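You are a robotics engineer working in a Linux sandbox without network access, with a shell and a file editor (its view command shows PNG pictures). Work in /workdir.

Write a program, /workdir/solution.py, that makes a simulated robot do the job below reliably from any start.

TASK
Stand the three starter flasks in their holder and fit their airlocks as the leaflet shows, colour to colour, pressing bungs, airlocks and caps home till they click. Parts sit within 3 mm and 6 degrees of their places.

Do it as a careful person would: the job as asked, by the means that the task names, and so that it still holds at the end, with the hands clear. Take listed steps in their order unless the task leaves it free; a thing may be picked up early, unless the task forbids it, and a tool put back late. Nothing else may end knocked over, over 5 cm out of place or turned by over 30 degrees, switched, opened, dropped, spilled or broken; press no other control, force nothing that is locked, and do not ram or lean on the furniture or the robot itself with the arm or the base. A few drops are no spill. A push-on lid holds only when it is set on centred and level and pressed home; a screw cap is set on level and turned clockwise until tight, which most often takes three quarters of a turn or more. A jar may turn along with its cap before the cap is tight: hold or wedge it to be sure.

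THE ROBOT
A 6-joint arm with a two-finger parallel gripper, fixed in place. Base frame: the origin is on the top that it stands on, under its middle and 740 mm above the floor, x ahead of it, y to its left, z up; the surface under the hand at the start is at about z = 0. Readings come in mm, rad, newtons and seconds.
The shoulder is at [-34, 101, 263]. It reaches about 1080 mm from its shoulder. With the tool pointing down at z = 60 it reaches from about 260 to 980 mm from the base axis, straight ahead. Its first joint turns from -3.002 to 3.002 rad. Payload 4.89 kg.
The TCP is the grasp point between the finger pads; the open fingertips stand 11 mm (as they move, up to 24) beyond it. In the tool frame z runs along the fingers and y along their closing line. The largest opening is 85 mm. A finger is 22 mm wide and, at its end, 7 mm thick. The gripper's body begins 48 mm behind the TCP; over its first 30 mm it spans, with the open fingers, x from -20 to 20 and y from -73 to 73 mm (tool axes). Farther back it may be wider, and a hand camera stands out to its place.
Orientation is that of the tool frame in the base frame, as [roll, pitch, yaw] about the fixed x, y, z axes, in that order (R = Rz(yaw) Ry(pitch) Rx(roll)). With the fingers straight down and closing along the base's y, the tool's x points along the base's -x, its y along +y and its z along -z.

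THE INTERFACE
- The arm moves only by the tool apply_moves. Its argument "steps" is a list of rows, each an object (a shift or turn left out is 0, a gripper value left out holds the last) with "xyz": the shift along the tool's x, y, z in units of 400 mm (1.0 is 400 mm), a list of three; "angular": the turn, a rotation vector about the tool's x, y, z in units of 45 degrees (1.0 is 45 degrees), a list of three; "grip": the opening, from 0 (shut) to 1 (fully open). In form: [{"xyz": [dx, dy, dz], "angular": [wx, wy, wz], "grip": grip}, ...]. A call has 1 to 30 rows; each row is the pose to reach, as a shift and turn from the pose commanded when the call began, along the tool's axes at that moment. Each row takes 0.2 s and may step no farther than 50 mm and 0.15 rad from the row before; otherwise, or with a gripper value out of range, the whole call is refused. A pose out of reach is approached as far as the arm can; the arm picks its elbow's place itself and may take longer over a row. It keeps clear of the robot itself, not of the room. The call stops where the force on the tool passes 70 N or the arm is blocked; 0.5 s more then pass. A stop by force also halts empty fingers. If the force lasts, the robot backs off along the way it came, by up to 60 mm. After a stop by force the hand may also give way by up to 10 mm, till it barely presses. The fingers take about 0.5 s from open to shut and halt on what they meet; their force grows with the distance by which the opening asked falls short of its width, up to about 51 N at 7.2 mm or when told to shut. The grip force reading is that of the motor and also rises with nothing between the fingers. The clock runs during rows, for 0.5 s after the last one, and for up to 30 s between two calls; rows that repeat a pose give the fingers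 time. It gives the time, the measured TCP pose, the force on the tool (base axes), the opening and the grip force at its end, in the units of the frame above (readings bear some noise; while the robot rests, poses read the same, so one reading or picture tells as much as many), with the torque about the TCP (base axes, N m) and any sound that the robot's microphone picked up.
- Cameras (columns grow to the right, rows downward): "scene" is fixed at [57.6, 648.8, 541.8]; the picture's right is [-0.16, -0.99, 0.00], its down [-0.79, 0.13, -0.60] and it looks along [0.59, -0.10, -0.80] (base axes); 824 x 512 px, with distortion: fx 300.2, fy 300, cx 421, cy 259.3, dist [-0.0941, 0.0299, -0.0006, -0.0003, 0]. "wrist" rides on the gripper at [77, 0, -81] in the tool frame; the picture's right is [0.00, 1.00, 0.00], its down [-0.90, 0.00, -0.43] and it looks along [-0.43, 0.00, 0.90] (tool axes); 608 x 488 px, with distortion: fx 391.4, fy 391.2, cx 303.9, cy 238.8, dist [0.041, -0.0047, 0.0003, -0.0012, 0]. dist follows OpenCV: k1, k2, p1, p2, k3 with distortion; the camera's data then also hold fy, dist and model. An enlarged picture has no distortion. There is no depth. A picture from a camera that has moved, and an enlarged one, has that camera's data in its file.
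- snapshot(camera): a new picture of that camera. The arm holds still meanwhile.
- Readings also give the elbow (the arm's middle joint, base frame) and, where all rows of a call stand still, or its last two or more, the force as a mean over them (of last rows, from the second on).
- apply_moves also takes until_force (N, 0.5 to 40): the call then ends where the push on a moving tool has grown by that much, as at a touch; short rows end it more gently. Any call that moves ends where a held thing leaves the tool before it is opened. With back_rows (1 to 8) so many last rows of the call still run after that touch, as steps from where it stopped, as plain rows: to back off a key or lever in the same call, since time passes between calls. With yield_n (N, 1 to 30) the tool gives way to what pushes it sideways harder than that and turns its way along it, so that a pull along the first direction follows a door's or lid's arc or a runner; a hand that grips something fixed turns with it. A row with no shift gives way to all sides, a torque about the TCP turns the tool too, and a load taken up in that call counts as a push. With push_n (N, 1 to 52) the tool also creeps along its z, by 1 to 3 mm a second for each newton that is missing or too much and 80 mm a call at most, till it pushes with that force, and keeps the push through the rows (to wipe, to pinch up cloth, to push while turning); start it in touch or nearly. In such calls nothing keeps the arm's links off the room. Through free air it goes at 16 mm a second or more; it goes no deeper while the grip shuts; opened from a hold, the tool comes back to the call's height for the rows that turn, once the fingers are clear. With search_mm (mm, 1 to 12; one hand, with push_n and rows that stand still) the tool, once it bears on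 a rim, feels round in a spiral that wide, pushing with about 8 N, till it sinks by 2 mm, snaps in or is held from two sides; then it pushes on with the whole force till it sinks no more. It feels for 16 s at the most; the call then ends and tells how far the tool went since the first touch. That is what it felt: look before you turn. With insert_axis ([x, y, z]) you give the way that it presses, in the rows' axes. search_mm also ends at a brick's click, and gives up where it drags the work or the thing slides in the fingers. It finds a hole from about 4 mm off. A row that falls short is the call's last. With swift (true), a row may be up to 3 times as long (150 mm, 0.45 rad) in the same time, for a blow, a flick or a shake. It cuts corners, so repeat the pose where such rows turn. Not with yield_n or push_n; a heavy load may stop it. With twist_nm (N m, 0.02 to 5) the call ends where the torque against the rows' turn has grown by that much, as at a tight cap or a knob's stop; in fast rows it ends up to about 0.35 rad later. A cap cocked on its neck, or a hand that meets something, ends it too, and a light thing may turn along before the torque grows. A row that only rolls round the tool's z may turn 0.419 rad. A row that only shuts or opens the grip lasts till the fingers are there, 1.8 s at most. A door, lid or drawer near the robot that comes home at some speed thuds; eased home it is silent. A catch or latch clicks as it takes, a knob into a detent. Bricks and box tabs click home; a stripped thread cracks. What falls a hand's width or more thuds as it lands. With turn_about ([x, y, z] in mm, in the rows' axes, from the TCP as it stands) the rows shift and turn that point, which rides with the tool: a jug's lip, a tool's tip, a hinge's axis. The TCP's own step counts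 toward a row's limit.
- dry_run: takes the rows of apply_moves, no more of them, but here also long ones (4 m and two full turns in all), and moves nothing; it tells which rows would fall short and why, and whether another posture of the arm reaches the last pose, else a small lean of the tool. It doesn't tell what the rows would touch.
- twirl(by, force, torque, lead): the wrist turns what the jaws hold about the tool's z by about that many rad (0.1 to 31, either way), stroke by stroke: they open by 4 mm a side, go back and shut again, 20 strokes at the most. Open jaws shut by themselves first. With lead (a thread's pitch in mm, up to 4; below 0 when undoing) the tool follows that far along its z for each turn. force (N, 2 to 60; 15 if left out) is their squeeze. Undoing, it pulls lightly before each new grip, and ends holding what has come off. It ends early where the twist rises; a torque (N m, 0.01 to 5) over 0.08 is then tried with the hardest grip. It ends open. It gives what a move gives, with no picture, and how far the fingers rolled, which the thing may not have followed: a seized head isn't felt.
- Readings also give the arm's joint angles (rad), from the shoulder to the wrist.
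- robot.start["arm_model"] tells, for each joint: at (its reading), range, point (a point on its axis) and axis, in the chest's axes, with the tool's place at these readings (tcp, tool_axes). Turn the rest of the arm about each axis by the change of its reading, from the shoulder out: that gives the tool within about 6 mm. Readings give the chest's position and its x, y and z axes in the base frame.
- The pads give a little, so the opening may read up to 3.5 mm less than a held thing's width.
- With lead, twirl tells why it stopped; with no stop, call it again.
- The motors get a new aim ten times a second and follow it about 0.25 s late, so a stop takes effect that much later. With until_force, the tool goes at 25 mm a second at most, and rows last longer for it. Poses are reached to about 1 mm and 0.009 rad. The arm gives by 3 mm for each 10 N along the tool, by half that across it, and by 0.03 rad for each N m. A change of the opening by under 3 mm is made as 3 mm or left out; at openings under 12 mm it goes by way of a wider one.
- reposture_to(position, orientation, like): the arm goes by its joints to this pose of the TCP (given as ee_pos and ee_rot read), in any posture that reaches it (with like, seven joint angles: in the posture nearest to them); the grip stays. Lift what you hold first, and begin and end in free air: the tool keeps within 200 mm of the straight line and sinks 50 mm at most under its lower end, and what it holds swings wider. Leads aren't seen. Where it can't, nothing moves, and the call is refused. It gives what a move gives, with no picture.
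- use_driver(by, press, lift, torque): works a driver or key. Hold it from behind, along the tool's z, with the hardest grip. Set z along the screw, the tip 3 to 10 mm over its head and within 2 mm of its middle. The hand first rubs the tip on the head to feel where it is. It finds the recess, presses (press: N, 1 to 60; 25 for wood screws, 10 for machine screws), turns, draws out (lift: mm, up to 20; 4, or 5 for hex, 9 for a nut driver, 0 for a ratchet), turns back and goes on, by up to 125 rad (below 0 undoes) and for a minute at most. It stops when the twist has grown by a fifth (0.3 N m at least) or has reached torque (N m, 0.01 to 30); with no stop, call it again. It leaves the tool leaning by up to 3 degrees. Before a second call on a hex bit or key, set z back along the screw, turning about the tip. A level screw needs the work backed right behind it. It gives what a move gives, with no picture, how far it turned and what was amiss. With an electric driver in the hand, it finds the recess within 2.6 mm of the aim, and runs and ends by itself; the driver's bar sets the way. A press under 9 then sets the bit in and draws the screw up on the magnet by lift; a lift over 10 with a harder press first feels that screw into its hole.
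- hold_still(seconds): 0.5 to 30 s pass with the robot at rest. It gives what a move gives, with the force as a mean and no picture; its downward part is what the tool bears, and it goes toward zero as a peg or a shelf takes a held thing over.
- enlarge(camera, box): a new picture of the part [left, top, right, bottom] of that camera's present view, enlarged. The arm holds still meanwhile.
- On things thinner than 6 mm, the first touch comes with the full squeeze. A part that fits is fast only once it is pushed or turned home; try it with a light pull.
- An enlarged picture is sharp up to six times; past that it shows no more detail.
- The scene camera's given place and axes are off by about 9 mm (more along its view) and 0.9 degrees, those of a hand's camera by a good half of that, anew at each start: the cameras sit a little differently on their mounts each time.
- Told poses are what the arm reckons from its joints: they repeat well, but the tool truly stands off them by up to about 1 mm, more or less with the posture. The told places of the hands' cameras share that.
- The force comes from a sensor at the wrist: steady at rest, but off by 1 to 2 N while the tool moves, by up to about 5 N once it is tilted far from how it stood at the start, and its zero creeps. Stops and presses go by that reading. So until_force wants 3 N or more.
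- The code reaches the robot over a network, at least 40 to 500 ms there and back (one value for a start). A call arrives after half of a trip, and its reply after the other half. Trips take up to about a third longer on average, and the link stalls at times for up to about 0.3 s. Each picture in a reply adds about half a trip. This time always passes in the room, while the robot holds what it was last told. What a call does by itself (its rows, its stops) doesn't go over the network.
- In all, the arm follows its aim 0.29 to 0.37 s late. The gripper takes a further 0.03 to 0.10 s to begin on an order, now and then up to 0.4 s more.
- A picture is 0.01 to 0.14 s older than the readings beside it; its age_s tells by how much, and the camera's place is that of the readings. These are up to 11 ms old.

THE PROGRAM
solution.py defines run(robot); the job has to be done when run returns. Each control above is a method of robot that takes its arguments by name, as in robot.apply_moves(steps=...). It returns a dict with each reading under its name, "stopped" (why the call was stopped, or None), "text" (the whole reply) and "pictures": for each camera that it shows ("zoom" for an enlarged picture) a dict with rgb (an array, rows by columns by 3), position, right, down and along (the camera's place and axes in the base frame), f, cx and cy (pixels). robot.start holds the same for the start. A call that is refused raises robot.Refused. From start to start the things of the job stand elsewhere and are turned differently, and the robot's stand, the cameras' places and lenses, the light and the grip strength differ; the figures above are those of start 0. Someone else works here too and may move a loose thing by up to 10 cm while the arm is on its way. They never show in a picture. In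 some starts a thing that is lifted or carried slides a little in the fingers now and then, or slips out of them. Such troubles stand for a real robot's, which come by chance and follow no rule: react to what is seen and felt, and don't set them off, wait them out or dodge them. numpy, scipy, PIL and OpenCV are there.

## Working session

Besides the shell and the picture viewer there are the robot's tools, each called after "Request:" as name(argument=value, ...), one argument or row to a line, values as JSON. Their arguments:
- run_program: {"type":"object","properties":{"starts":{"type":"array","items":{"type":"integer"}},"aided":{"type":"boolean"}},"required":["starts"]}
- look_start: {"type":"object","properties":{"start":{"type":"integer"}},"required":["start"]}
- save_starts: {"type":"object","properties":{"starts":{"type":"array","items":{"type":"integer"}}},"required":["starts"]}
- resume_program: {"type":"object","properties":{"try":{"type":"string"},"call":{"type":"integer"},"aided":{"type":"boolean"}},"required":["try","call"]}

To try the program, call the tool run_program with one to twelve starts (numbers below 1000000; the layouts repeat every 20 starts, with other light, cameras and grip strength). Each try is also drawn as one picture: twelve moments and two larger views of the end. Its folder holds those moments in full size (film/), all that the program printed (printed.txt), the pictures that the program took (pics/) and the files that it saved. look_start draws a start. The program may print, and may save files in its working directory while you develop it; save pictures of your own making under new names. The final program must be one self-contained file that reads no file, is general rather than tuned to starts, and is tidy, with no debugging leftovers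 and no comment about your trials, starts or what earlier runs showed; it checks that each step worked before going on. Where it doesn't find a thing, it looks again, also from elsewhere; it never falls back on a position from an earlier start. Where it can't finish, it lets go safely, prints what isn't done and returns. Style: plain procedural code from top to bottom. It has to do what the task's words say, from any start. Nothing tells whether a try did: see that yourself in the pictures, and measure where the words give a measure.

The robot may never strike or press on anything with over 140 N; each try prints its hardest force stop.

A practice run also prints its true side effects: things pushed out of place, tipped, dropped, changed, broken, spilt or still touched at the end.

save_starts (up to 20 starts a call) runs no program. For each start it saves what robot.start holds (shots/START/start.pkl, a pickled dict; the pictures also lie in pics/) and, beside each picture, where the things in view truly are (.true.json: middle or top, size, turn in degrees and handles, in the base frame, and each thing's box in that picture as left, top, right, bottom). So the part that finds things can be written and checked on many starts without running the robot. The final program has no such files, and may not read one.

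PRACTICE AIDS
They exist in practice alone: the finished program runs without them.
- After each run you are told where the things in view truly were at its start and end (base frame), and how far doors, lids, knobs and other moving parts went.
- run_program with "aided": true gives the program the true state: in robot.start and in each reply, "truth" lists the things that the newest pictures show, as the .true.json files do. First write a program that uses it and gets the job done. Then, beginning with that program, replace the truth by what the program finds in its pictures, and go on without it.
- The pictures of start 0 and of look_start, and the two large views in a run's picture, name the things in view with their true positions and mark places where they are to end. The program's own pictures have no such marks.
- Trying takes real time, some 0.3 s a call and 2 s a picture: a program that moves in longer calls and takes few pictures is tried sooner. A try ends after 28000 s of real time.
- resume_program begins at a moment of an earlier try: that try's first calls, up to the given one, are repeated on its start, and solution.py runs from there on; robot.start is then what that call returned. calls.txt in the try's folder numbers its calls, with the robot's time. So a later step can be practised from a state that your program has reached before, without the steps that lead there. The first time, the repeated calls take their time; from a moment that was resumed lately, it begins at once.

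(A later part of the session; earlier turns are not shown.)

```bash
cd /workdir && cat dev/p5_job.py
```

```text
# ---------------------------------------------------------------- looking about

# Places on the bench, in the holder's axes, whose views together cover it.
BENCH_VIEWS = ((-240, -130), (30, -140), (300, -130), (300, 210), (30, 130), (-240, 210))
SEEN = 0.3  # the least likeness of a part that is where it is thought to be


def view(target, distance, earlier=(), along=None):
    """A list with a picture of a place, taken from another side than the earlier ones; empty if there is no way."""
    sides = [unit(camera(pic)[0] - target) for pic in earlier]
    for nearness in (1, 0.8):
        try:
            travel(*viewpoint(target, nearness * distance, sides, along))
        except Trouble:
            continue
        return [take_picture()]
    return []


def view_bench(earlier=()):
    places = [to_world(S.holder, (x, y, 0)) for x, y in BENCH_VIEWS]
    pics = []
    while places:
        nearest = int(np.argmin([np.linalg.norm(place - S.p) for place in places]))
        pics += view(places.pop(nearest), 480, earlier)
    return pics


def locate_holder():
    """Find the holder from afar, with either camera and from ever higher up, and then from close by."""
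    for attempt in range(6):
        name = ("scene", "wrist")[attempt % 2]
        slide(np.r_[S.p[:2], max(S.p[2], 360 + 20 * attempt)], step=ROW_MM)
        far = classify(prepare(S.robot.snapshot(camera=name)["pictures"][name], name == "wrist"), S.cast)
        fit, S.holder = find_holder([far])
        if fit > 0.1:
            adjust([far], [on_table(S.holder)], (4, 3, 2))
            close = view(S.holder["o"], 480)
            fit, S.holder = find_holder(close or [far], cell=5.0)
            if fit > 0.25:
                adjust(close or [far], [on_table(S.holder, 20)], (14, 8, 4) if close else (4, 3, 2))
                return close
    raise Trouble("the holder was not found")


def calibrate_camera(pics):
    """Find how the camera sits on the hand from views of the holder; begin anew from other guesses while few edges fit."""
    first, fits = dict(S.holder), []
    for attempt in range(10):
        S.mount = S.random.normal(size=6) * MOUNT_DOUBT * (attempt > 0)
        S.holder.update(first)
        fitting = adjust(pics, [on_table(S.holder)], (22, 14, 8, 6, 3, 2), calibrate=True)[0]
        fits.append((fitting, S.mount, dict(S.holder)))
        if fitting > 180 * len(pics):
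            break
    _, S.mount, S.holder = max(fits, key=lambda fit: fit[0])
    S.mount_slack = 2.0


def survey():
    """Find the holder, the parts and the fixtures, and how the camera sits on the hand."""
    close = locate_holder()
    S.doubt = 15.0
    wide = view_bench()
    for _ in range(2):
        close += view(S.holder["o"], 340, close)
    pics = wide + close
    if len(pics) < 2:
        raise Trouble("the arm could not look over the bench")
    table = top_view(pics, [chroma(pic) for pic in pics], to_world(S.holder, grid_of((-380, -300), (400, 180), 0, 10.0)))
    S.cast = np.median(table.reshape(-1, 2), 0) - TABLE_CHROMA
    for pic in pics:
        classify(pic, S.cast)
    calibrate_camera(pics)
    find_fixtures(pics)
    S.parts = [dict(new_thing(kind, colour, S.holder["o"], np.eye(3)), state="lost", failures=0, moves=0)
               for kind in ("flask", "bung", "cap", "airlock", "bell") for colour in COLOURS]
    found = [part for part in S.parts if find_part(pics, part)]
    adjust(pics, [on_table(S.holder)] + [at_rest(part) for part in found], (4, 3, 2), calibrate=True)
    if len(found) < len(S.parts):
        pics += view_bench(wide)
        for part in S.parts:
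            if part["state"] == "lost":
                find_part(pics, part)
    S.keep_out, S.doubt = BENCH_GEAR, 0.0


def look_along(part):
    """See which way round a bell or a cap is, from one of its ends."""
    if part["kind"] in ("bell", "cap"):
        for pic in view(middle_of(part), 280, along=axis_of(part)):
            adjust([pic], [at_rest(part)], (10, 5, 3, 2))
            tell_ends(pic, part)


def search(part, fallen=True):
    """Look for a part round the place where it was, on its seat if it was over that, and then all over the bench."""
    last, part["state"] = middle_of(part), "lost"
    pics = []
    for distance in (400, 340, 440):
        pics += view(last * (1, 1, 0), distance, pics)
        if len(pics) > 1 and find_part(pics, part, last, fallen):
            break
    else:
        over_seat = np.linalg.norm(to_local(seat_of(part), last)[:2]) < 50
        if not (over_seat and find_on_seat(part) or find_part(view_bench(pics) + pics, part, None, True)):
            raise Trouble("it was not found")
    if part["state"] == "fitted":
        centre_bell(part)
    else:
        look_along(part)


def shows_bell(pics, seat):
    """Whether the white top of a bell shows inside an airlock; it stands out most in blue light."""
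    light = [[sample(pic["rgb"], project(pic, to_world(seat, circle(r, length_of(seat), 24)))[None])[..., 2] for pic in pics]
             for r in (7.5, 15)]
    return np.median(light[0]) > 1.19 * np.median(light[1])


def bell_offset(part):
    """How far a bell stands off the middle of its airlock, in an enlarged view down that; None if it doesn't show."""
    seat = seat_of(part)
    for pic in view(on_axis(seat, 50), 200, along=axis_of(seat)):
        box = np.tile(project(pic, on_axis(seat, 50)), 2) + (-65, -52, 65, 52)
        box = np.clip(box, 0, np.tile(pic["outside"].shape[::-1], 2)).astype(int).tolist()
        zoom = prepare(S.robot.enlarge(camera="wrist", box=box)["pictures"]["zoom"], True)
        rim = find_circles(zoom, seat, ((17.05, ENTRY["bell"], 1),), 25)[1]
        fit, top = find_circles(zoom, dict(seat, o=seat["o"] + rim), ((9, 42, 1), (11, 40, 1), (8, 42, -1), (10, 41, -1)), 8)
        if fit > 0.95:
            for thing in column(part["colour"]):
                thing["o"] = thing["o"] + rim
            return top
    return None


def find_on_seat(part):
    """See whether a part has dropped onto its own seat."""
    if part["kind"] == "flask" or part_named(STEPS[STEPS.index(part["kind"]) - 1], part["colour"])["state"] != "fitted":
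        return False
    seat = seat_of(part)
    pics = view(on_axis(seat, length_of(seat)), 240)
    if part["kind"] == "bell":
        part.update(seat, state="fitted" if pics and shows_bell(pics, seat) else "lost")
    elif pics:
        pics += view(middle_of(seat), 240, pics)
        part.update(seat, o=on_axis(seat, ENTRY[part["kind"]] / 2), state="seated")
        adjust(pics, [freedom([part], part["o"], seat["R"], (1, 1, 6), (0.05, 0.05, 0))], (16, 8, 4, 2))
        if weigh(*likeness(pics, part)) < SEEN:
            part["state"] = "lost"
    return part["state"] != "lost"


def look_again(part, sightings=1):
    """See in a new picture whether a loose part is still where it was seen, and else find it anew.

    The more often it was seen there, the less likeness it takes to believe that."""
    pics, before = [take_picture()], dict(part)

    def has_stayed():
        return all(np.linalg.norm(on_axis(part, h) - on_axis(before, h)) < 5 for h in (0, length_of(part)))

    adjust(pics, [at_rest(part)], (12, 6, 3, 2))
    if weigh(*likeness(pics, part)) < SEEN - 0.12 * sightings * has_stayed():
        part.update(before)
        fallen = part["kind"] != "airlock" and not is_upright(part)
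        if fallen or not find_part(pics, part, middle_of(part)):
            search(part, fallen)
            return False
    if has_stayed():
        tell_ends(pics[0], part)
    return has_stayed()


def measure_column(pics, colour, lean=0.003):
    parts = column(colour)
    adjust(pics, [freedom(parts, parts[0]["o"], np.eye(3), (0.7, 0.7, 0.2), (lean, lean, 0))], (8, 4, 2, 2))


def look_at_load(part, goal):
    """Measure in one picture how the held part sits in the fingers and where the things stand that it goes into.

    That it has slid down or swung between the fingers is believed only where this fits the picture clearly better."""
    pics, start, grip = [take_picture()], dict(part), on_axis(part, S.grasp["height"])
    down_the_neck = part["kind"] == "flask" and unit(camera(pics[0])[0] - grip) @ axis_of(part) > 0.9  # shows no height
    slid, swung = 0 if down_the_neck else 0.92, 0.95 if S.grasp["tries"] > 1 else 0.77
    fits = []
    for drop, swing, belief in ((0, 0, 1), (5, 0, slid), (10, 0, slid), (2, 0.14, swung), (2, -0.14, swung)):
        pivot, twist, shift = grip - drop * UP, turn(swing * S.R[:, 1]), 3 if drop else 1.5
        part.update(o=pivot + twist @ (start["o"] - grip), R=twist @ start["R"])
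        group = freedom([part], pivot, S.R, (shift, 0.5, shift), (0.005, 0.06 if swing else 0.005, 0.005))
        fits.append((belief * (adjust(pics, [group], (12, 6, 3, 2))[0] + 20), dict(part)))
    part.update(max(fits, key=lambda fit: fit[0])[1])
    S.grasp.update(o=(part["o"] - S.p) @ S.R, R=S.R.T @ part["R"])
    if goal["state"] == "fitted" and part["kind"] != "flask":
        measure_column(pics, part["colour"])


# ---------------------------------------------------------------- handling

GIVE = np.array([0.2, 0.2, 0.4])  # mm for each N, along the tool's axes
ENTRY = {"flask": 16.0, "bung": 20.0, "airlock": 28.0, "bell": 60.0, "cap": 9.0}  # how far a part goes into or over its seat
PLAY = {"bung": 2.0, "airlock": 1.1, "cap": 0.9}  # how far off its seat a part still finds its way
PRESS = 62.0  # the hardest push for a click


def fills_hand(grasp):
    return max(grasp["width"] - 12, 4) < S.width < grasp["width"] + 5


def check_hold():
    if not fills_hand(S.grasp):
        raise Trouble("it slipped from the fingers")


def back_off():
    """Leave the close quarters that the hand has gone into."""
    way, S.way_out = S.way_out, None
    if way is not None:
        slide(S.aim_p + way, step=17)


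def pick_up(part, goals):
    """Take a part in a grasp that suits one of the goals; gives that goal."""
    for sightings in range(1, 7):
        plan = plan_move(part, goals)
        if plan is None:
            raise Trouble("there is no room to take it")
        grasp, pick, goal = plan
        p, R = hand_pose(part, grasp, pick["spin"])
        S.opening = pick["opening"]
        travel(p + pick["away"], R)
        if look_again(part, sightings):
            break
    else:
        raise Trouble("it is not where it was seen")
    p, R = hand_pose(part, grasp, pick["spin"])
    steer(p + 0.5 * pick["away"], R, step=18)
    S.way_out = pick["away"]
    if not steer(p, R, until_force=8):
        raise Trouble("the fingers met something")
    set_opening(0)
    if not fills_hand(grasp):
        set_opening(pick["opening"])
        raise Trouble("the fingers did not take it")
    shift, twist = (p - S.p) @ S.R * (1, 0, 1), turn(turn_vector(S.R.T @ R) * (0, 1, 0))  # the pads set the rest right
    S.grasp = dict(grasp, o=twist @ grasp["o"] + shift, R=twist @ grasp["R"], tries=0, origin=dict(part))
    S.held, S.way_out, part["state"] = part, HOVER * pick["out"], "held"
    back_off()
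    check_hold()
    return goal


def bring(pose, *heights, **options):
    """Take the held part straight to one height over a pose after the other, with the least turn of the hand."""
    R = align(axis_of(S.held), axis_of(pose)) @ S.R
    out = axis_of(pose) if pose["state"] == "fitted" else UP
    poses = [(S.aim_p, S.aim_R)]
    for height in heights:
        p = pose["o"] + height * out - R @ S.grasp["o"]
        poses += straight(*poses[-1], p + S.aim_p - S.p, R @ S.R.T @ S.aim_R, 20)
    return send(poses[1:], **options)


def carry(part, goal):
    """Bring the held part over its goal, true to it by sight; gives the pose at which to let go, and the way off."""
    S.grasp["tries"] += 1
    for _ in range(4 if goal["state"] == "fitted" else 1):
        pose = release_pose(S.grasp, seat_of(part) if goal["state"] == "fitted" else goal)
        place = plan_reach(part, pose, S.grasp)
        if place is None:
            raise Trouble("there is no room to put it down")
        p, R = hand_pose(pose, S.grasp, place["spin"])
        travel(p + HOVER * place["out"], R)
        check_hold()
        before = part["o"]
        look_at_load(part, goal)
        if np.linalg.norm(part["o"] - before) < 5:
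            break
    S.way_out = HOVER * place["out"]
    return release_pose(S.grasp, seat_of(part) if goal["state"] == "fitted" else goal), place


def height_over(pose):
    return (S.held["o"] - pose["o"]) @ axis_of(pose)


def press(axis, rest):
    """Press along an axis, harder step by step and with no force across it, till it clicks."""
    for force in np.linspace(0, PRESS, 9)[1:]:
        if S.clicked or not slide(S.aim_p + S.R @ (GIVE * ((S.force - rest - force * axis) @ S.R))):
            break


def feel_in(part, seat):
    """Lower the held part into its seat. Where it meets the rim, try the likeliest spot that is left."""
    entry, play = ENTRY[part["kind"]], PLAY[part["kind"]]
    grid = grid_of((-8, -4), (8.1, 4.1), 0, 1 / 3).reshape(-1, 3)
    chances = np.exp(-np.linalg.norm(grid / (1.5, 0.8, 1), axis=1))  # the fingers hold it truest along their closing line
    nearby = np.exp(-(np.linalg.norm(grid[:, None] - grid, axis=-1) / play) ** 4)
    spots = seat["o"] + grid[:, :2] @ [np.cross(S.R[:, 1], axis_of(seat)), S.R[:, 1]]
    for _ in range(12):
        spot = dict(seat, o=spots[np.argmax(nearby @ chances)])
        bring(spot, height_over(seat) + 1.5, height_over(seat) + 1, -6, until_force=5)
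        check_hold()
        if S.clicked or height_over(seat) < entry - 4:
            return
        if height_over(seat) > entry + 6:
            break
        chances *= 1 - 0.9 * nearby[np.linalg.norm(spots - part["o"], axis=1).argmin()]
    raise Trouble("it did not go in")


def settle(seat):
    """A flask has sixteen flats and sinks deepest at one turn for each: set it down at several turns to find that.

    Where it has to lean, its foot is swung to the pocket's wall on the low side as it goes down."""
    axis, pivot, p, R = axis_of(seat), S.held["o"], S.aim_p, S.aim_R
    swing = turn(0.35 * np.cross(axis, UP))

    def height_at(spin, deepest):
        twist = turn(spin * axis)
        turned, lifted = pivot + twist @ (p - pivot), S.aim_p + (p - S.aim_p) @ axis * axis
        send([(lifted, S.aim_R)] * 2 + straight(lifted, S.aim_R, turned, twist @ R, 20)
             + [(turned - depth * axis, twist @ R) for depth in (0, 7, 12)]
             + [(turned - depth * axis, swing @ twist @ R) for depth in (13, 15, 18, deepest, deepest)])
        check_hold()
        return height_over(seat)

    for sweep in range(3):
        spins, heights = (np.array([-3, -1, 1, 3]) + sweep % 2) * np.pi / 64, []
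        for spin in spins:
            heights.append(height_at(spin, 19))
            if axis[2] > 0.999 and len(heights) > 1 and max(heights[-2:]) < min(heights[-2:] + [1]) + 0.4:
                return  # twice it came down equally far: it stands on the pocket's floor
        for spin in (np.angle(-np.array(heights) @ np.exp(16j * spins)) / 16, spins[np.argmin(heights)]):
            if height_at(spin, 21) < min(heights) + 0.5:
                return


def hang_bell(part, pose):
    """Lower a bell into its airlock and true it up there: it lands without a hop only if it falls square.

    The hand turns in coarse steps, so it is rocked a little till it comes to rest true."""
    if not (bring(seat_of(part), ENTRY["bell"] + 4, 40, until_force=4) and bring(pose, 3, until_force=4)):
        return
    for attempt in range(30):
        error = np.cross(axis_of(part), axis_of(pose))
        if np.linalg.norm(error) < 0.0012 + 0.0001 * attempt:
            break
        R = turn(error / (1.5 + attempt / 2)) @ S.aim_R
        send([(S.aim_p, turn(0.03 * unit(S.random.normal(size=3))) @ R), (S.aim_p, R)])
    slide(S.aim_p + pose["o"] - part["o"], until_force=4)


def walk_bell(part, offset, shift):
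    """Shift a bell in its airlock as one walks a barrel: the edge of one fingertip tips it and turns it about its rim."""
    seat, opening = seat_of(part), 30.0
    axis, lean = axis_of(seat), turn([0, np.pi, 0]) @ turn([-0.05, 0, 0])
    start = dict(seat, o=seat["o"] - shift / 2, R=np.array([unit(shift), np.cross(axis, unit(shift)), axis]).T)
    touch = dict(part, o=(0, opening / 2, fingertip(opening)) + lean @ (0, 4.3, -length_of(part)), R=lean, width=opening)
    way = plan_reach(part, start, touch, np.array([0, np.pi])) or plan_reach(part, start, touch)
    if way is None:
        raise Trouble("there is no room to centre it")
    p, R = hand_pose(start, touch, way["spin"])
    aside = unit(np.cross(np.cross(R[:, 1], axis), axis))  # the way in which it is tipped
    S.opening = opening
    travel(p + HOVER * axis, R)
    steer(p + 22 * axis, R)
    rest, S.way_out = S.force, HOVER * axis
    if steer(p + 5 * axis, R, until_force=3) and steer(p + axis, R, until_force=3):
        for _ in range(9):
            if (S.force - rest) @ axis < 2:
                slide(S.aim_p - 0.7 * axis)
        rim, p, R = seat["o"] + offset + 11 * aside, S.aim_p + 1.6 * aside, S.aim_R
        twists = turn(np.outer((0, 0.25, 0.5, 0.75, 1, 1), np.cross(shift, aside) @ axis / 11 * axis))
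        send([(p - 0.8 * aside, R)] + [(rim + twist @ (p - rim), twist @ R) for twist in twists])
        slide(S.aim_p - 1.6 * aside + 1.5 * axis, step=0.7)
    back_off()


def centre_bell(part):
    """A bell lies loose in its airlock: bring it to the middle if it has landed well off that."""
    for _ in range(6):
        offset = bell_offset(part)
        if offset is None or np.linalg.norm(offset) < 2.2:
            return
        walk_bell(part, offset, -2.7 * unit(offset))
    raise Trouble("it may stand off the middle of its airlock")


def flask_offset(flask):
    """How far a flask's foot stands off the middle of its pocket, seen against the holder in the same pictures."""
    pics = view(on_axis(flask, 40), 300)
    pics += view(on_axis(flask, 40), 300, pics)
    if not pics:
        raise Trouble("there is no place to look at it from")
    parts = freedom(column(flask["colour"]), flask["o"], np.eye(3), (2, 2, 0.2), (0.002, 0.002, 0))
    adjust(pics, [on_table(S.holder, 0.7), parts], (8, 4, 2, 2))
    return (flask["o"] - to_world(S.holder, (pocket_x(flask["colour"]), 0, 0))) * (1, 1, 0)


def centre_flask(flask):
    """Pressing parts onto a flask can shift it into a corner of its pocket: slide it back, each time a little farther."""
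    for attempt in range(5):
        offset = flask_offset(flask)
        if np.linalg.norm(offset) < 2:
            return
        p, R, way, away = plan_push(flask, -offset)
        start, S.opening = p - (np.linalg.norm(offset) + 3) * way, 0.0
        travel(start + away, R)
        steer(start + 0.3 * away, R, step=18)
        S.way_out = away
        if steer(start, R, until_force=4):
            steer(p + (0.5 + 0.7 * attempt) * way, R, step=1, until_force=6)
        slide(S.aim_p - 3 * way, step=1)
        back_off()
    raise Trouble("it may stand off the middle of its pocket")


def lower():
    """Lower the held part plumb till it touches."""
    slide(S.aim_p - (to_world(S.held, skin(S.held))[:, 2].min() + 8) * UP, step=17, until_force=4)


def let_go(place):
    """Open the fingers and draw back."""
    S.held["state"] = "loose"
    S.held = S.grasp = None
    set_opening(place["opening"])
    S.way_out = place["away"]
    back_off()


def check_column(part):
    """See that a part stands where it belongs, on a flask that stands in its pocket."""
    kind, part["state"] = part["kind"], "fitted"
    pics, expected = [take_picture()], middle_of(part)
    measure_column(pics, part["colour"], {"flask": 0.008, "bung": 0.02}.get(kind, 0.003))
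    if kind == "flask" and np.linalg.norm(middle_of(part) - expected) > min(3 + part["failures"], 6):
        part["state"] = "loose"
        raise Trouble("it does not stand well in its pocket")
    if not (shows_bell(pics, part) if kind == "bell" else colour_shown(pics[0], part) > 0.2):
        part["state"] = "loose"
        raise Trouble("it is not to be seen in its place")


def fit(part):
    """Take a part to its seat, press it home and check it."""
    kind = part["kind"]
    if S.held is None:
        pick_up(part, [seat_of(part)])
    seat, place = carry(part, seat_of(part))
    bring(seat_of(part), ENTRY[kind] + 5)
    rest, S.clicked = S.force, False
    if kind == "bell":
        hang_bell(part, seat)
    elif kind == "flask":
        if not bring(seat, ENTRY[kind] + 4, ENTRY[kind] - 5, until_force=8):
            raise Trouble("it did not go in")
        bring(seat, ENTRY[kind])
        settle(seat)
    else:
        feel_in(part, seat)
        press(axis_of(seat), rest)
    if kind != "bell":
        slide(S.p)  # ease off without dragging it aside
    check_hold()
    if kind == "bell" and height_over(seat) > 4:
        raise Trouble("it did not go in")
    let_go(place)
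    part.update(seat_of(part), state="seated")
    if kind in ("flask", "bell") or S.clicked:
        check_column(part)
    if kind == "bell":
        centre_bell(part)


def press_down(part):
    """Press a part that rests on its seat home with the fingertips."""
    seat = seat_of(part)
    pushes = grasps_for(part, [(HOLDS[part["kind"]][0][0], length_of(part), 0, (0, 12, 24, 36, 48), 0)])
    ways = [(push, way) for push in pushes if (way := plan_reach(part, seat, push))]
    if not ways:
        raise Trouble("there is no room to press it")
    push, way = min(ways, key=lambda pair: pair[0]["cost"] + pair[1]["cost"])
    p, R = hand_pose(seat, push, way["spin"])
    S.opening = 25.0
    travel(p + HOVER * axis_of(seat), R)
    rest, S.clicked, S.way_out = S.force, False, way["away"]
    steer(p - 5 * axis_of(seat), R, until_force=5)
    press(axis_of(seat), rest)
    slide(S.p + 6 * axis_of(seat))
    back_off()
    if not S.clicked:
        raise Trouble("it did not click")
    part.update(seat)
    check_column(part)


def move_aside(part):
    """Put a part down on a free spot of the table, or else back where it was taken from."""
    spots = free_spots(part)
    if S.held is None:
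        spots = [pick_up(part, spots)]
    ways = [(spot, dict(spot, o=spot["o"] + lift * UP)) for lift in (0, 10) for spot in spots + [S.grasp["origin"]]]
    spot, over = next((way for way in ways if plan_reach(part, way[1], S.grasp)), ways[0])
    _, place = carry(part, over)
    if angle_between(axis_of(part), axis_of(spot)) < 0.15:  # the hand has no room to follow a wider swing
        bring(spot, 26)
    lower()
    check_hold()
    let_go(place)
    part.update(spot, failures=part["failures"], moves=part["moves"] + 1)
    look_again(part)
    look_along(part)


def make_room(part):
    """Move a part aside if that is easy, and else the nearest loose one that can be taken."""
    part["failures"] += 1
    gaps = [(distance_to(part, to_world(other, skin(other))).min(), other) for other in S.parts
            if other["state"] == "loose" and other is not part and other["moves"] < 2]
    neighbours = [(other, np.inf) for gap, other in sorted(gaps, key=lambda pair: pair[0]) if gap < 70]
    for other, most in [(part, 140)] + neighbours + [(part, np.inf)]:
        if plan_move(other, free_spots(other), most) is not None:
            return move_aside(other)
    raise Trouble("there is no room to take it")


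def recover(part):
    """After a step has failed, get the hand clear; a part that it doesn't hold has to be looked for anew."""
    if S.held is not None and not fills_hand(S.grasp):
        part, S.held, S.grasp = S.held, None, None
        S.way_out = 40 * UP
    back_off()
    if S.held is None and part["state"] not in ("seated", "fitted"):
        part["state"] = "lost"


# ---------------------------------------------------------------- the job

TRIES = 10
FAULTS = (Trouble, ValueError, cv2.error)  # a measurement can also fail for want of anything to measure


def begin(robot):
    S.robot, S.held, S.grasp, S.way_out, S.clicked, S.opening = robot, None, None, None, False, 85.0
    S.fixtures, S.parts, S.faces = [], [], {}
    S.keep_out, S.doubt = BENCH_GEAR + UNSEEN, 35.0  # the doubt about where the wall is
    S.mount, S.mount_slack, S.cast = np.zeros(6), 7.0, np.zeros(2)
    S.random = np.random.default_rng(0)
    note(robot.start)
    S.aim_p, S.aim_R = S.p, S.R
    wrist = robot.start["pictures"]["wrist"]
    S.camera_place = (np.array(wrist["position"]) - S.p) @ S.R
    S.camera_axes = turn(turn_vector(np.array([wrist["right"], wrist["down"], wrist["along"]]) @ S.R))


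def given_up(part):
    """Whether this part, or one that goes under it, has failed too often."""
    return any(other["colour"] == part["colour"] and other["state"] != "fitted" and other["failures"] >= TRIES
               and STEPS.index(other["kind"]) <= STEPS.index(part["kind"]) for other in S.parts)


def next_part():
    """The part to fit next: of the first step that isn't done, the one whose seat is farthest off."""
    for kind in STEPS:
        waiting = [part for part in S.parts if part["kind"] == kind and part["state"] != "fitted" and not given_up(part)]
        if waiting:
            return max(waiting, key=lambda part: (part["state"] in ("held", "seated"), np.linalg.norm(seat_of(part)["o"][:2])))
    return None


def work():
    """Fit one part after the other, and deal with whatever comes between."""
    for _ in range(100):
        part = next_part()
        if part is None and S.held is None or S.held is not None and S.held["failures"] > TRIES + 2:
            return
        lost = [other for other in S.parts if other["state"] == "lost" and not given_up(other)]
        blocking = [other for other in S.parts if other["state"] == "loose" and other["failures"] < TRIES
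                    and is_in_the_way(other)]
        if S.held is not None:
            again = S.held is part and not blocking and S.grasp["tries"] < 3 and S.grasp["firm"]
            part, action = S.held, fit if again else move_aside
        elif lost:
            part, action = lost[0], search
        elif part["state"] == "seated":
            action = press_down
        elif blocking:
            part, action = blocking[0], make_room
        else:
            plan = plan_move(part, [seat_of(part)], np.inf if part["failures"] else 200)
            action = make_room if plan is None or part["failures"] % 5 == 4 else fit
        try:
            action(part)
        except FAULTS as trouble:
            print(f"{name_of(part)}: {trouble}")
            part["failures"] += 1
            recover(part)


def standing_flasks():
    return [part for part in S.parts if (part["kind"], part["state"]) == ("flask", "fitted")]


def true_up():
    """See to it that the flasks that stand plumb are still in the middle of their pockets."""
    for flask in standing_flasks():
        if axis_of(flask)[2] > 0.999 and S.held is None:
            try:
                centre_flask(flask)
            except FAULTS as trouble:
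                print(f"{name_of(flask)}: {trouble}")
                back_off()


def finish():
    """Set down whatever is still held, take the hand clear and look the work over."""
    if S.held is not None:
        lower()
        let_go({"opening": 70, "away": -STAND_OFF * S.R[:, 2]})
    pics = view(on_axis(S.holder, 150), 430)
    if not pics:
        slide(S.aim_p + 100 * UP)
    for colour in COLOURS:
        if pics and column(colour):
            measure_column(pics, colour)
            top = max(column(colour), key=lambda part: part["o"][2])
            if colour_shown(pics[0], top) < 0.2:
                top["state"] = "lost"


def report():
    left = [f"{colour} {kind}" for kind in STEPS for colour in COLOURS
            if not S.parts or part_named(kind, colour)["state"] != "fitted"]
    print("Not done: " + ", ".join(left) if left else "All three flasks stand in the holder with their airlocks fitted.")
    for flask in standing_flasks():
        place = to_world(S.holder, (pocket_x(flask["colour"]), 0, POCKET_FLOOR + length_of(flask) / 2))
        off, lean = np.linalg.norm(middle_of(flask) - place), np.degrees(angle_between(axis_of(flask), UP))
        if off > 3:
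            print(f"The {name_of(flask)} leans by {lean:.1f} degrees in its pocket; its middle is {off:.1f} mm off its place.")


def run(robot):
    begin(robot)
    try:
        survey()
        work()
        true_up()
    except FAULTS as trouble:
        print(f"Stopped: {trouble}.")
    if S.parts:
        finish()
    report()
```

```bash
cd /workdir && python tmp/t130.py 103 106; cat tmp/t130.py
```

```text
start1094 yellow 1 1.6 1.5 2.4 1.0
start1121 blue 1 1.8 2.0 3.0 1.0
start1126 red 1 2.1 2.2 2.2 0.0
start1127 yellow 1 1.3 1.6 2.2 1.0
start1130 yellow 2 2.0 1.4 2.8 1.5
start1130 blue 1 2.0 2.2 2.2 0.0
start1135 yellow 1 1.8 1.7 2.2 1.0
47 1 try 33 [1.   1.14 1.25 1.33 0.52] more [3.14 0.89 0.78 0.84 0.51]
exec(open('/workdir/tmp/lib.py').read())
import glob,re
rows=[]
for run in sorted(sum([glob.glob('runs/'+a+'_*') for a in sys.argv[1:]],[])):
    txt=open(run+'/full.txt').read()
    fs=sorted(glob.glob(run+'/log/p*.pkl'))
    T=pickle.load(open(fs[-1],'rb'))[2]
    for c in COLOURS:
        m=re.findall(r'OFFSET %s (\d+) \[(.*?)\] (\S+) true \[(.*?)\]'%c,txt)
        body=re.search(r'== fit %s cap.*?done'%c,txt,re.S)
        if not m or not body: continue
        tries=body[0].count("'until_force': 5")
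        A=[np.array(t['centre']) for t in T if t['name']==c+' banded airlock']; C=[np.array(t['centre']) for t in T if t['name']==c+' dust cap']
        if not A or not C: continue
        B=[np.array(t['centre']) for t in T if 'white' in t['name'] and np.linalg.norm(t['centre']-A[0])<20]
        if not B: continue
        end=(B[0]-A[0]-(C[0]-A[0])*8/44)[:2]; before=np.array(m[-1][3].split(),float)[:2]
        rows.append((run[9:],c,tries,float(m[-1][2]),np.linalg.norm(before).round(1),np.linalg.norm(end).round(1),np.linalg.norm(end-before).round(1)))
for r in rows:
    if r[-1]>=1.5 or r[-2]>=2.2: print(*r)
R=np.array([r[2:] for r in rows]); print(len(R),'1 try',(R[:,0]==1).sum(),R[R[:,0]==1].mean(0),'more',R[R[:,0]>1].mean(0))
```

```bash
cd /workdir && cat tmp/x_walk.py; cat dev/dev.py; grep -h "OFFSET" runs/10[0-6]_*/full.txt | head -80
```

```text
_given_up = given_up
def given_up(part):
    return part['colour'] != 'yellow' or part['kind'] == 'cap' or _given_up(part)

def finish():
    part = part_named('bell', 'yellow')
    rng = np.random.default_rng(D.calls)
    out = []
    for trial in range(7):
        way = seat_of(part)['R'] @ level(rng.uniform(0, 7))
        for _ in range(4):
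            off = bell_offset(part)
            if off is None or np.linalg.norm(off) > 3: break
            walk_bell(part, off, 2.7 * (unit(off) if np.linalg.norm(off) > 1 and _ else way))
        n = D.calls
        try: centre_bell(part)
        except Trouble as t: say(0, t); back_off()
        fl = true_of(part_named('flask', 'yellow')); a = true_of(part_named('airlock', 'yellow'))
        out.append((None if off is None else round(float(np.linalg.norm(off)), 1), D.calls - n, a and a['centre'][:2]))
    say(0, out)
    S.parts = []
_print = print
def print(*a):
    if not str(a[0]).startswith('Not done'): _print(*a)


# ================================================================ development hooks (not part of the final program)
import pickle, time, os, copy
np.set_printoptions(precision=1, suppress=True, linewidth=200)
D = types.SimpleNamespace(calls=0, truth=[], n=0, verbose=VERBOSE)
NAMES = {'flask': 'taped flask', 'bung': 'bung', 'airlock': 'banded airlock', 'bell': 'white airlock bell', 'cap': 'dust cap'}

class Proxy:
    def __init__(self, robot): self.r = robot; self.start = robot.start; self.Refused = robot.Refused
    def __getattr__(self, name):
        def call(**kw):
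            D.calls += 1
            reply = getattr(self.r, name)(**kw)
            if reply.get('truth') and name == 'snapshot': D.truth = reply['truth']
            if name == 'snapshot': D.raw = reply['pictures'].get('wrist')
            if 'leant' in reply.get('text', ''): say(0, '  LEANT', D.calls, [l for l in reply['text'].split('\n') if 'leant' in l])
            return reply
        return call

def state():
    return copy.deepcopy({k: v for k, v in vars(S).items() if k not in ('robot', 'reply', 'faces')})

def true_of(part):
    c = [t for t in D.truth if NAMES[part['kind']] in t['name'] and (part['kind'] == 'bell' or part['colour'] in t['name'])]
    return min(c, key=lambda t: np.linalg.norm(t['centre'] - middle_of(part))) if c else None

def err(part):
    t = true_of(part)
    a = axis_of(part)
    return f"[{name_of(part)} est {middle_of(part)} tilt {np.degrees(np.arccos(np.clip(a[2], -1, 1))):.1f}" + (f" err {middle_of(part) - t['centre']} true tilt {t['tilt']} z {t['foot_top_z']}]" if t else "]")

def wrap(name, before=None, after=None):
    old = globals()[name]
    def new(*a, **k):
        if before: before(*a, **k)
        out = old(*a, **k)
        if after: after(out, *a, **k)
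        return out
    globals()[name] = new

def say(level, *a):
    text = ' '.join(str(x) for x in a)
    if level <= D.verbose: print(text)
    with open('full.txt', 'a') as f: f.write(text + '\n')

def on_picture(pic):
    D.n += 1
    os.makedirs('log', exist_ok=True)
    pickle.dump((D.raw, state(), D.truth), open(f'log/p{D.calls:04d}.pkl', 'wb'))

def checkpoint(tag):
    def f(part, *a):
        os.makedirs('log', exist_ok=True)
        pickle.dump(state(), open(f'log/c{D.calls:04d}.pkl', 'wb'))
        say(1, f"== {tag} {name_of(part)} {part['colour']} call {D.calls} t {S.reply['time']} cpu {time.process_time():.0f}")
    return f

def on_send(ok, poses, **k):
    extra = f" h {S.held['o']}" if S.held is not None else ''
    say(3, f"    {D.calls} t{S.reply['time']} n{len(poses)} {k or ''} p {S.p} off {S.p - S.aim_p} F {S.force} T {np.array(S.reply['torque']).round(2).tolist()} w {S.width}{extra} {S.reply.get('heard') or ''} {(S.reply['stopped'] or '')[:60]}")

def on_plan(plan, part, goals, *a):
    if plan is None: say(2, '  plan: none for', name_of(part)); return
    g, pick, goal = plan
    say(2, f"  plan {name_of(part)}: lean {np.degrees(np.arctan2(-g['R'][0, 2], -g['R'][2, 2])):.0f} lowest {g['lowest']} cost {g['cost']:.0f}+{pick['cost']:.0f} open {pick['opening']} away {pick['away']}")

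wrap('take_picture', after=on_picture)
wrap('fit', before=checkpoint('fit'), after=lambda out, part: say(1, '  done', 'clicked' if S.clicked else 'NO CLICK', err(part)))
wrap('move_aside', before=checkpoint('aside'), after=lambda out, part: say(1, '  done', err(part)))
wrap('send', after=on_send)
wrap('plan_move', after=on_plan)
wrap('look_again', after=lambda out, part, *a: say(2, f'  look {D.calls}: moved {0 if out else 99}', err(part)))
wrap('look_at_load', before=lambda part, goal: setattr(D, 'g', dict(S.grasp)),
     after=lambda out, part, goal: say(2, f'  load {D.calls}: shift', on_axis(S.grasp, S.grasp['height']) - on_axis(D.g, D.g['height']), 'turn', np.degrees(turn_vector(S.grasp['R'] @ D.g['R'].T)), err(part), *[err(c) for c in column(part['colour'])[-1:]]))
wrap('survey', after=lambda out: say(1, 'survey', S.holder['o'], S.mount[:3], np.degrees(S.mount[3:]), [f['kind'] for f in S.fixtures], 'lost', [name_of(p) for p in S.parts if p['state'] == 'lost']))
wrap('search', before=lambda part, *a: say(1, '  SEARCH', name_of(part), D.calls))

wrap('recover', before=lambda part: say(1, '  RECOVER', name_of(part), D.calls, S.p, S.width))
wrap('press_down', before=checkpoint('press'))
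_run = run
def run(robot):
    robot = Proxy(robot)
    if RESUME:
        D.calls = int(RESUME[-8:-4])
        S.robot, S.faces = robot, {}
        st = pickle.load(open(RESUME, 'rb'))
        vars(S).update(st[1] if isinstance(st, tuple) else st)
        p, R = S.p, S.R
        S.reply = dict(robot.start)
        (experiment if "experiment" in globals() else lambda: (work(), finish()))()
    else:
        _run(robot)

def on_finish(out):
    for t in D.truth:
        if 'flask' in t['name']:
            c = t['name'].split()[0]
            say(0, 'END', c, 'tilt', t['tilt'], t['foot_top_z'], 'centre in holder', to_local(S.holder, np.array(t['centre'])) - (pocket_x(c), 0, 0), 'est', to_local(S.holder, middle_of(part_named('flask', c))) - (pocket_x(c), 0, 0))
    say(0, 'cpu', round(time.process_time()))
wrap('finish', after=on_finish)

def on_settle(out, seat):
    say(1, '  settled', D.calls, 'height', round(height_over(seat), 2))
wrap('settle', after=on_settle)

def on_hang(out, part, pose):
    say(1, '  hung', D.calls - D.hang, 'calls, tilt mrad', round(1000 * angle_between(axis_of(part), axis_of(pose)), 1), 'off', part['o'] - pose['o'])
wrap('hang_bell', before=lambda *a: setattr(D, 'hang', D.calls), after=on_hang)

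def on_offset(out, part):
    t, a = true_of(part), true_of(part_named('airlock', part['colour']))
    true = t and a and np.array(t['centre']) - a['centre'] - 8 * axis_of(seat_of(part))
    if getattr(D, 'walk', None) is not None and out is not None:
        off, shift, R = D.walk
        F = np.array([unit(shift), unit(np.cross(axis_of(seat_of(part)), shift))]).T
        say(1, '  WALK', part['colour'], 'from', off @ F, 'moved', (out - off) @ F, 'finger y at', round(np.degrees(np.arctan2(*(R[:, 1] @ F)))), 'F', D.force)
    D.walk = None
    say(1, '  OFFSET', part['colour'], D.calls, out, None if out is None else round(np.linalg.norm(out), 1), 'true', true)
wrap('bell_offset', after=on_offset)
wrap('walk_bell', after=lambda out, part, offset, shift: setattr(D, 'walk', (offset, shift, S.R)))
wrap('slide', before=lambda *a, **k: k.get('step') == 0.7 and setattr(D, 'force', S.force))
D.force = None

def on_flask_offset(out, flask):
    t = true_of(flask); c = true_of(part_named('cap', flask['colour'])); b = true_of(dict(part_named('bell', flask['colour'])))
    say(1, '  FLASK', flask['colour'], D.calls, (out @ S.holder['R'])[:2], round(np.linalg.norm(out), 1), 'true', t and (to_local(S.holder, np.array(t['centre'])) - (pocket_x(flask['colour']), 0, 0))[:2], t and t['centre'], t and t['tilt'], 'bell', b and b['centre'])
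wrap('flask_offset', after=on_flask_offset)
  OFFSET yellow 102 [0.8 0.2 0. ] 0.8 true [0.4 0.5 0. ]
  OFFSET yellow 105 [0.8 0.2 0. ] 0.8 true [0.4 0.5 0. ]
  OFFSET yellow 117 [0.8 0.  0. ] 0.8 true [0.4 0.5 0. ]
  OFFSET yellow 129 [1.4 0.8 0. ] 1.6 true [1.5 0.5 0. ]
  OFFSET yellow 141 [-0.2  0.2 -0. ] 0.3 true [-0.5  0.5  0. ]
  OFFSET yellow 153 [-1.  -0.  -0.1] 1.0 true [-1.5 -0.5  0. ]
  OFFSET yellow 156 [-0.8 -0.  -0. ] 0.8 true [-1.5 -0.5  0. ]
  OFFSET yellow 168 [-2.2  0.4 -0.1] 2.2 true [-2.6  0.5  0. ]
  OFFSET yellow 181 [-2.8  0.8 -0.2] 2.9 true [-2.6  1.5  0. ]
  OFFSET yellow 194 [-3.   1.  -0.2] 3.2 true [-2.6  1.5  0. ]
  OFFSET yellow 197 [-2.4  0.8 -0.2] 2.5 true [-2.6  1.5  0. ]
  OFFSET yellow 209 [-1.6  1.6 -0.2] 2.3 true [-0.6  1.5  0. ]
  OFFSET yellow 222 [-2.2  1.8 -0.2] 2.8 true [-1.7  2.5  0. ]
  OFFSET yellow 235 [-2.6  2.  -0.2] 3.3 true [-2.6  2.5  0. ]
  OFFSET yellow 248 [-2.8  2.2 -0.3] 3.6 true [-2.6  2.5  0. ]
  OFFSET yellow 261 [-2.4  2.8 -0.3] 3.7 true [-1.6  3.5  0. ]
  OFFSET yellow 274 [-2.2  2.6 -0.3] 3.4 true [-1.6  3.5  0. ]
  OFFSET yellow 277 [-2.4  2.6 -0.3] 3.5 true [-1.6  3.5  0. ]
  OFFSET yellow 290 [-2.   2.6 -0.3] 3.3 true [-1.6  3.5  0. ]
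  OFFSET yellow 303 [-2.6  2.2 -0.3] 3.4 true [-2.6  2.5  0. ]
  OFFSET yellow 316 [-2.8  2.2 -0.3] 3.6 true [-2.7  2.5  0. ]
  OFFSET yellow 328 [-2.4  2.2 -0.2] 3.3 true [-2.6  2.5  0. ]
  OFFSET yellow 341 [-2.6  2.2 -0.3] 3.4 true [-1.7  1.5  0. ]
  OFFSET yellow 354 [-2.4  2.4 -0.3] 3.4 true [-2.6  2.5  0. ]
  OFFSET yellow 357 [-2.4  2.2 -0.2] 3.3 true [-2.7  2.5  0. ]
  OFFSET yellow 370 [-2.4  2.2 -0.2] 3.3 true [-2.7  2.5  0. ]
  OFFSET yellow 383 [-2.   2.4 -0.2] 3.1 true [-1.7  3.5  0. ]
  OFFSET yellow 396 [-2.2  3.4 -0.3] 4.0 true [-1.7  3.5  0. ]
  OFFSET yellow 409 [-2.2  3.  -0.3] 3.7 true [-1.7  3.5  0. ]
  OFFSET yellow 422 [-2.   3.2 -0.3] 3.8 true [-1.7  3.5  0. ]
  OFFSET yellow 435 [-2.   3.  -0.3] 3.6 true [-1.7  3.5  0. ]
  OFFSET yellow 438 [-2.2  3.  -0.3] 3.7 true [-1.7  3.5  0. ]
  OFFSET yellow 452 [-1.8  2.6 -0.3] 3.2 true [-1.7  3.4  0. ]
  OFFSET yellow 465 [-2.2  2.8 -0.3] 3.6 true [-1.7  2.5  0. ]
  OFFSET yellow 478 [-2.   2.6 -0.3] 3.3 true [-1.7  2.4  0. ]
  OFFSET yellow 491 [-2.   2.4 -0.2] 3.1 true [-1.7  2.4  0. ]
  OFFSET yellow 505 [-2.   2.  -0.2] 2.8 true [-1.7  2.4  0. ]
  OFFSET yellow 518 [-1.8  2.4 -0.2] 3.0 true [-1.7  2.4  0. ]
  OFFSET yellow 521 [-2.   2.  -0.2] 2.8 true [-1.7  2.4  0. ]
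  OFFSET yellow 534 [-2.   2.2 -0.2] 3.0 true [-1.7  2.5  0. ]
  OFFSET yellow 547 [-2.   2.4 -0.2] 3.1 true [-1.7  2.4  0. ]
  OFFSET yellow 560 [-1.2  2.  -0.2] 2.3 true [-0.7  2.4  0. ]
  OFFSET yellow 573 [-1.4  2.4 -0.2] 2.8 true [-1.7  2.4  0. ]
  OFFSET yellow 586 [-1.8  2.6 -0.2] 3.2 true [-1.7  2.4  0. ]
  OFFSET yellow 117 [ 0.6  1.6 -0.1] 1.7 true [1.3 1.4 0. ]
  OFFSET yellow 120 [ 0.8  1.6 -0.1] 1.8 true [1.3 1.4 0. ]
  OFFSET yellow 133 [ 2.   2.8 -0.1] 3.4 true [2.3 2.4 0. ]
  OFFSET yellow 136 [ 2.2  2.8 -0.1] 3.6 true [2.3 2.4 0. ]
  OFFSET yellow 149 [ 0.6  1.  -0. ] 1.2 true [0.3 1.4 0. ]
  OFFSET yellow 152 [ 0.6  1.  -0. ] 1.2 true [0.3 1.4 0. ]
  OFFSET yellow 167 [ 1.   1.2 -0. ] 1.6 true [0.3 0.5 0. ]
  OFFSET yellow 182 [ 1.2  1.4 -0. ] 1.8 true [1.4 1.5 0. ]
  OFFSET yellow 196 [ 0.8  1.4 -0. ] 1.6 true [0.4 0.5 0. ]
  OFFSET yellow 210 [-0.8  0.6 -0.1] 1.0 true [-1.6  0.5  0. ]
  OFFSET yellow 213 [-1.   0.6 -0.1] 1.2 true [-1.6  0.5  0. ]
  OFFSET yellow 227 [-0.8 -0.  -0. ] 0.8 true [-1.6 -0.5  0. ]
  OFFSET yellow 242 [0.2 0.  0. ] 0.2 true [-0.6 -0.5  0. ]
  OFFSET yellow 256 [1.8 0.  0.1] 1.8 true [2.4 0.5 0. ]
  OFFSET yellow 271 [3.4 0.4 0.1] 3.4 true [ 3.4 -0.5  0. ]
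  OFFSET yellow 286 [ 2.2 -0.8  0.2] 2.3 true [ 2.4 -1.5  1. ]
  OFFSET yellow 301 [ 2.8 -1.   0.2] 3.0 true [ 2.4 -1.5  1. ]
  OFFSET yellow 316 [ 1.2 -2.   0.2] 2.3 true [ 0.4 -2.5  1. ]
  OFFSET yellow 330 [ 2.4 -1.   0.2] 2.6 true [ 2.4 -1.5  1. ]
  OFFSET yellow 344 [ 2.  -1.2  0.2] 2.3 true [ 2.4 -1.5  1. ]
  OFFSET yellow 359 [ 1.8 -1.4  0.2] 2.3 true [ 1.4 -2.5  0. ]
  OFFSET yellow 374 [ 0.6 -3.2  0.2] 3.3 true [ 0.4 -3.5  1. ]
  OFFSET yellow 377 [ 0.8 -3.2  0.2] 3.3 true [ 0.4 -3.5  1. ]
  OFFSET yellow 392 [ 2.  -2.   0.2] 2.8 true [ 2.4 -2.5  1. ]
  OFFSET yellow 407 [ 3.  -0.4  0.2] 3.0 true [ 2.4 -1.5  1. ]
  OFFSET yellow 422 [ 1.2 -2.2  0.2] 2.5 true [ 1.4 -2.5  1. ]
  OFFSET yellow 437 [ 2.2 -0.8  0.2] 2.3 true [ 1.4 -1.5  0. ]
  OFFSET yellow 452 [ 2.4 -0.6  0.2] 2.5 true [ 2.4 -1.5  0. ]
  OFFSET yellow 467 [ 1.2 -1.2  0.1] 1.7 true [ 0.4 -1.5  0. ]
  OFFSET yellow 482 [ 0.8 -1.4  0.1] 1.6 true [ 1.4 -1.5  0. ]
  OFFSET yellow 497 [ 2.2 -3.   0.3] 3.7 true [ 2.4 -3.5  1. ]
  OFFSET yellow 500 [ 2.  -3.   0.3] 3.6 true [ 2.4 -3.5  1. ]
  OFFSET yellow 515 [ 2.4 -1.8  0.2] 3.0 true [ 2.4 -2.5  1. ]
  OFFSET yellow 530 [ 2.2 -1.8  0.2] 2.8 true [ 2.4 -2.5  1. ]
  OFFSET yellow 545 [ 2.6 -1.8  0.2] 3.2 true [ 2.4 -2.5  1. ]
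  OFFSET yellow 560 [ 2.2 -1.2  0.2] 2.5 true [ 2.4 -1.5  1. ]
```

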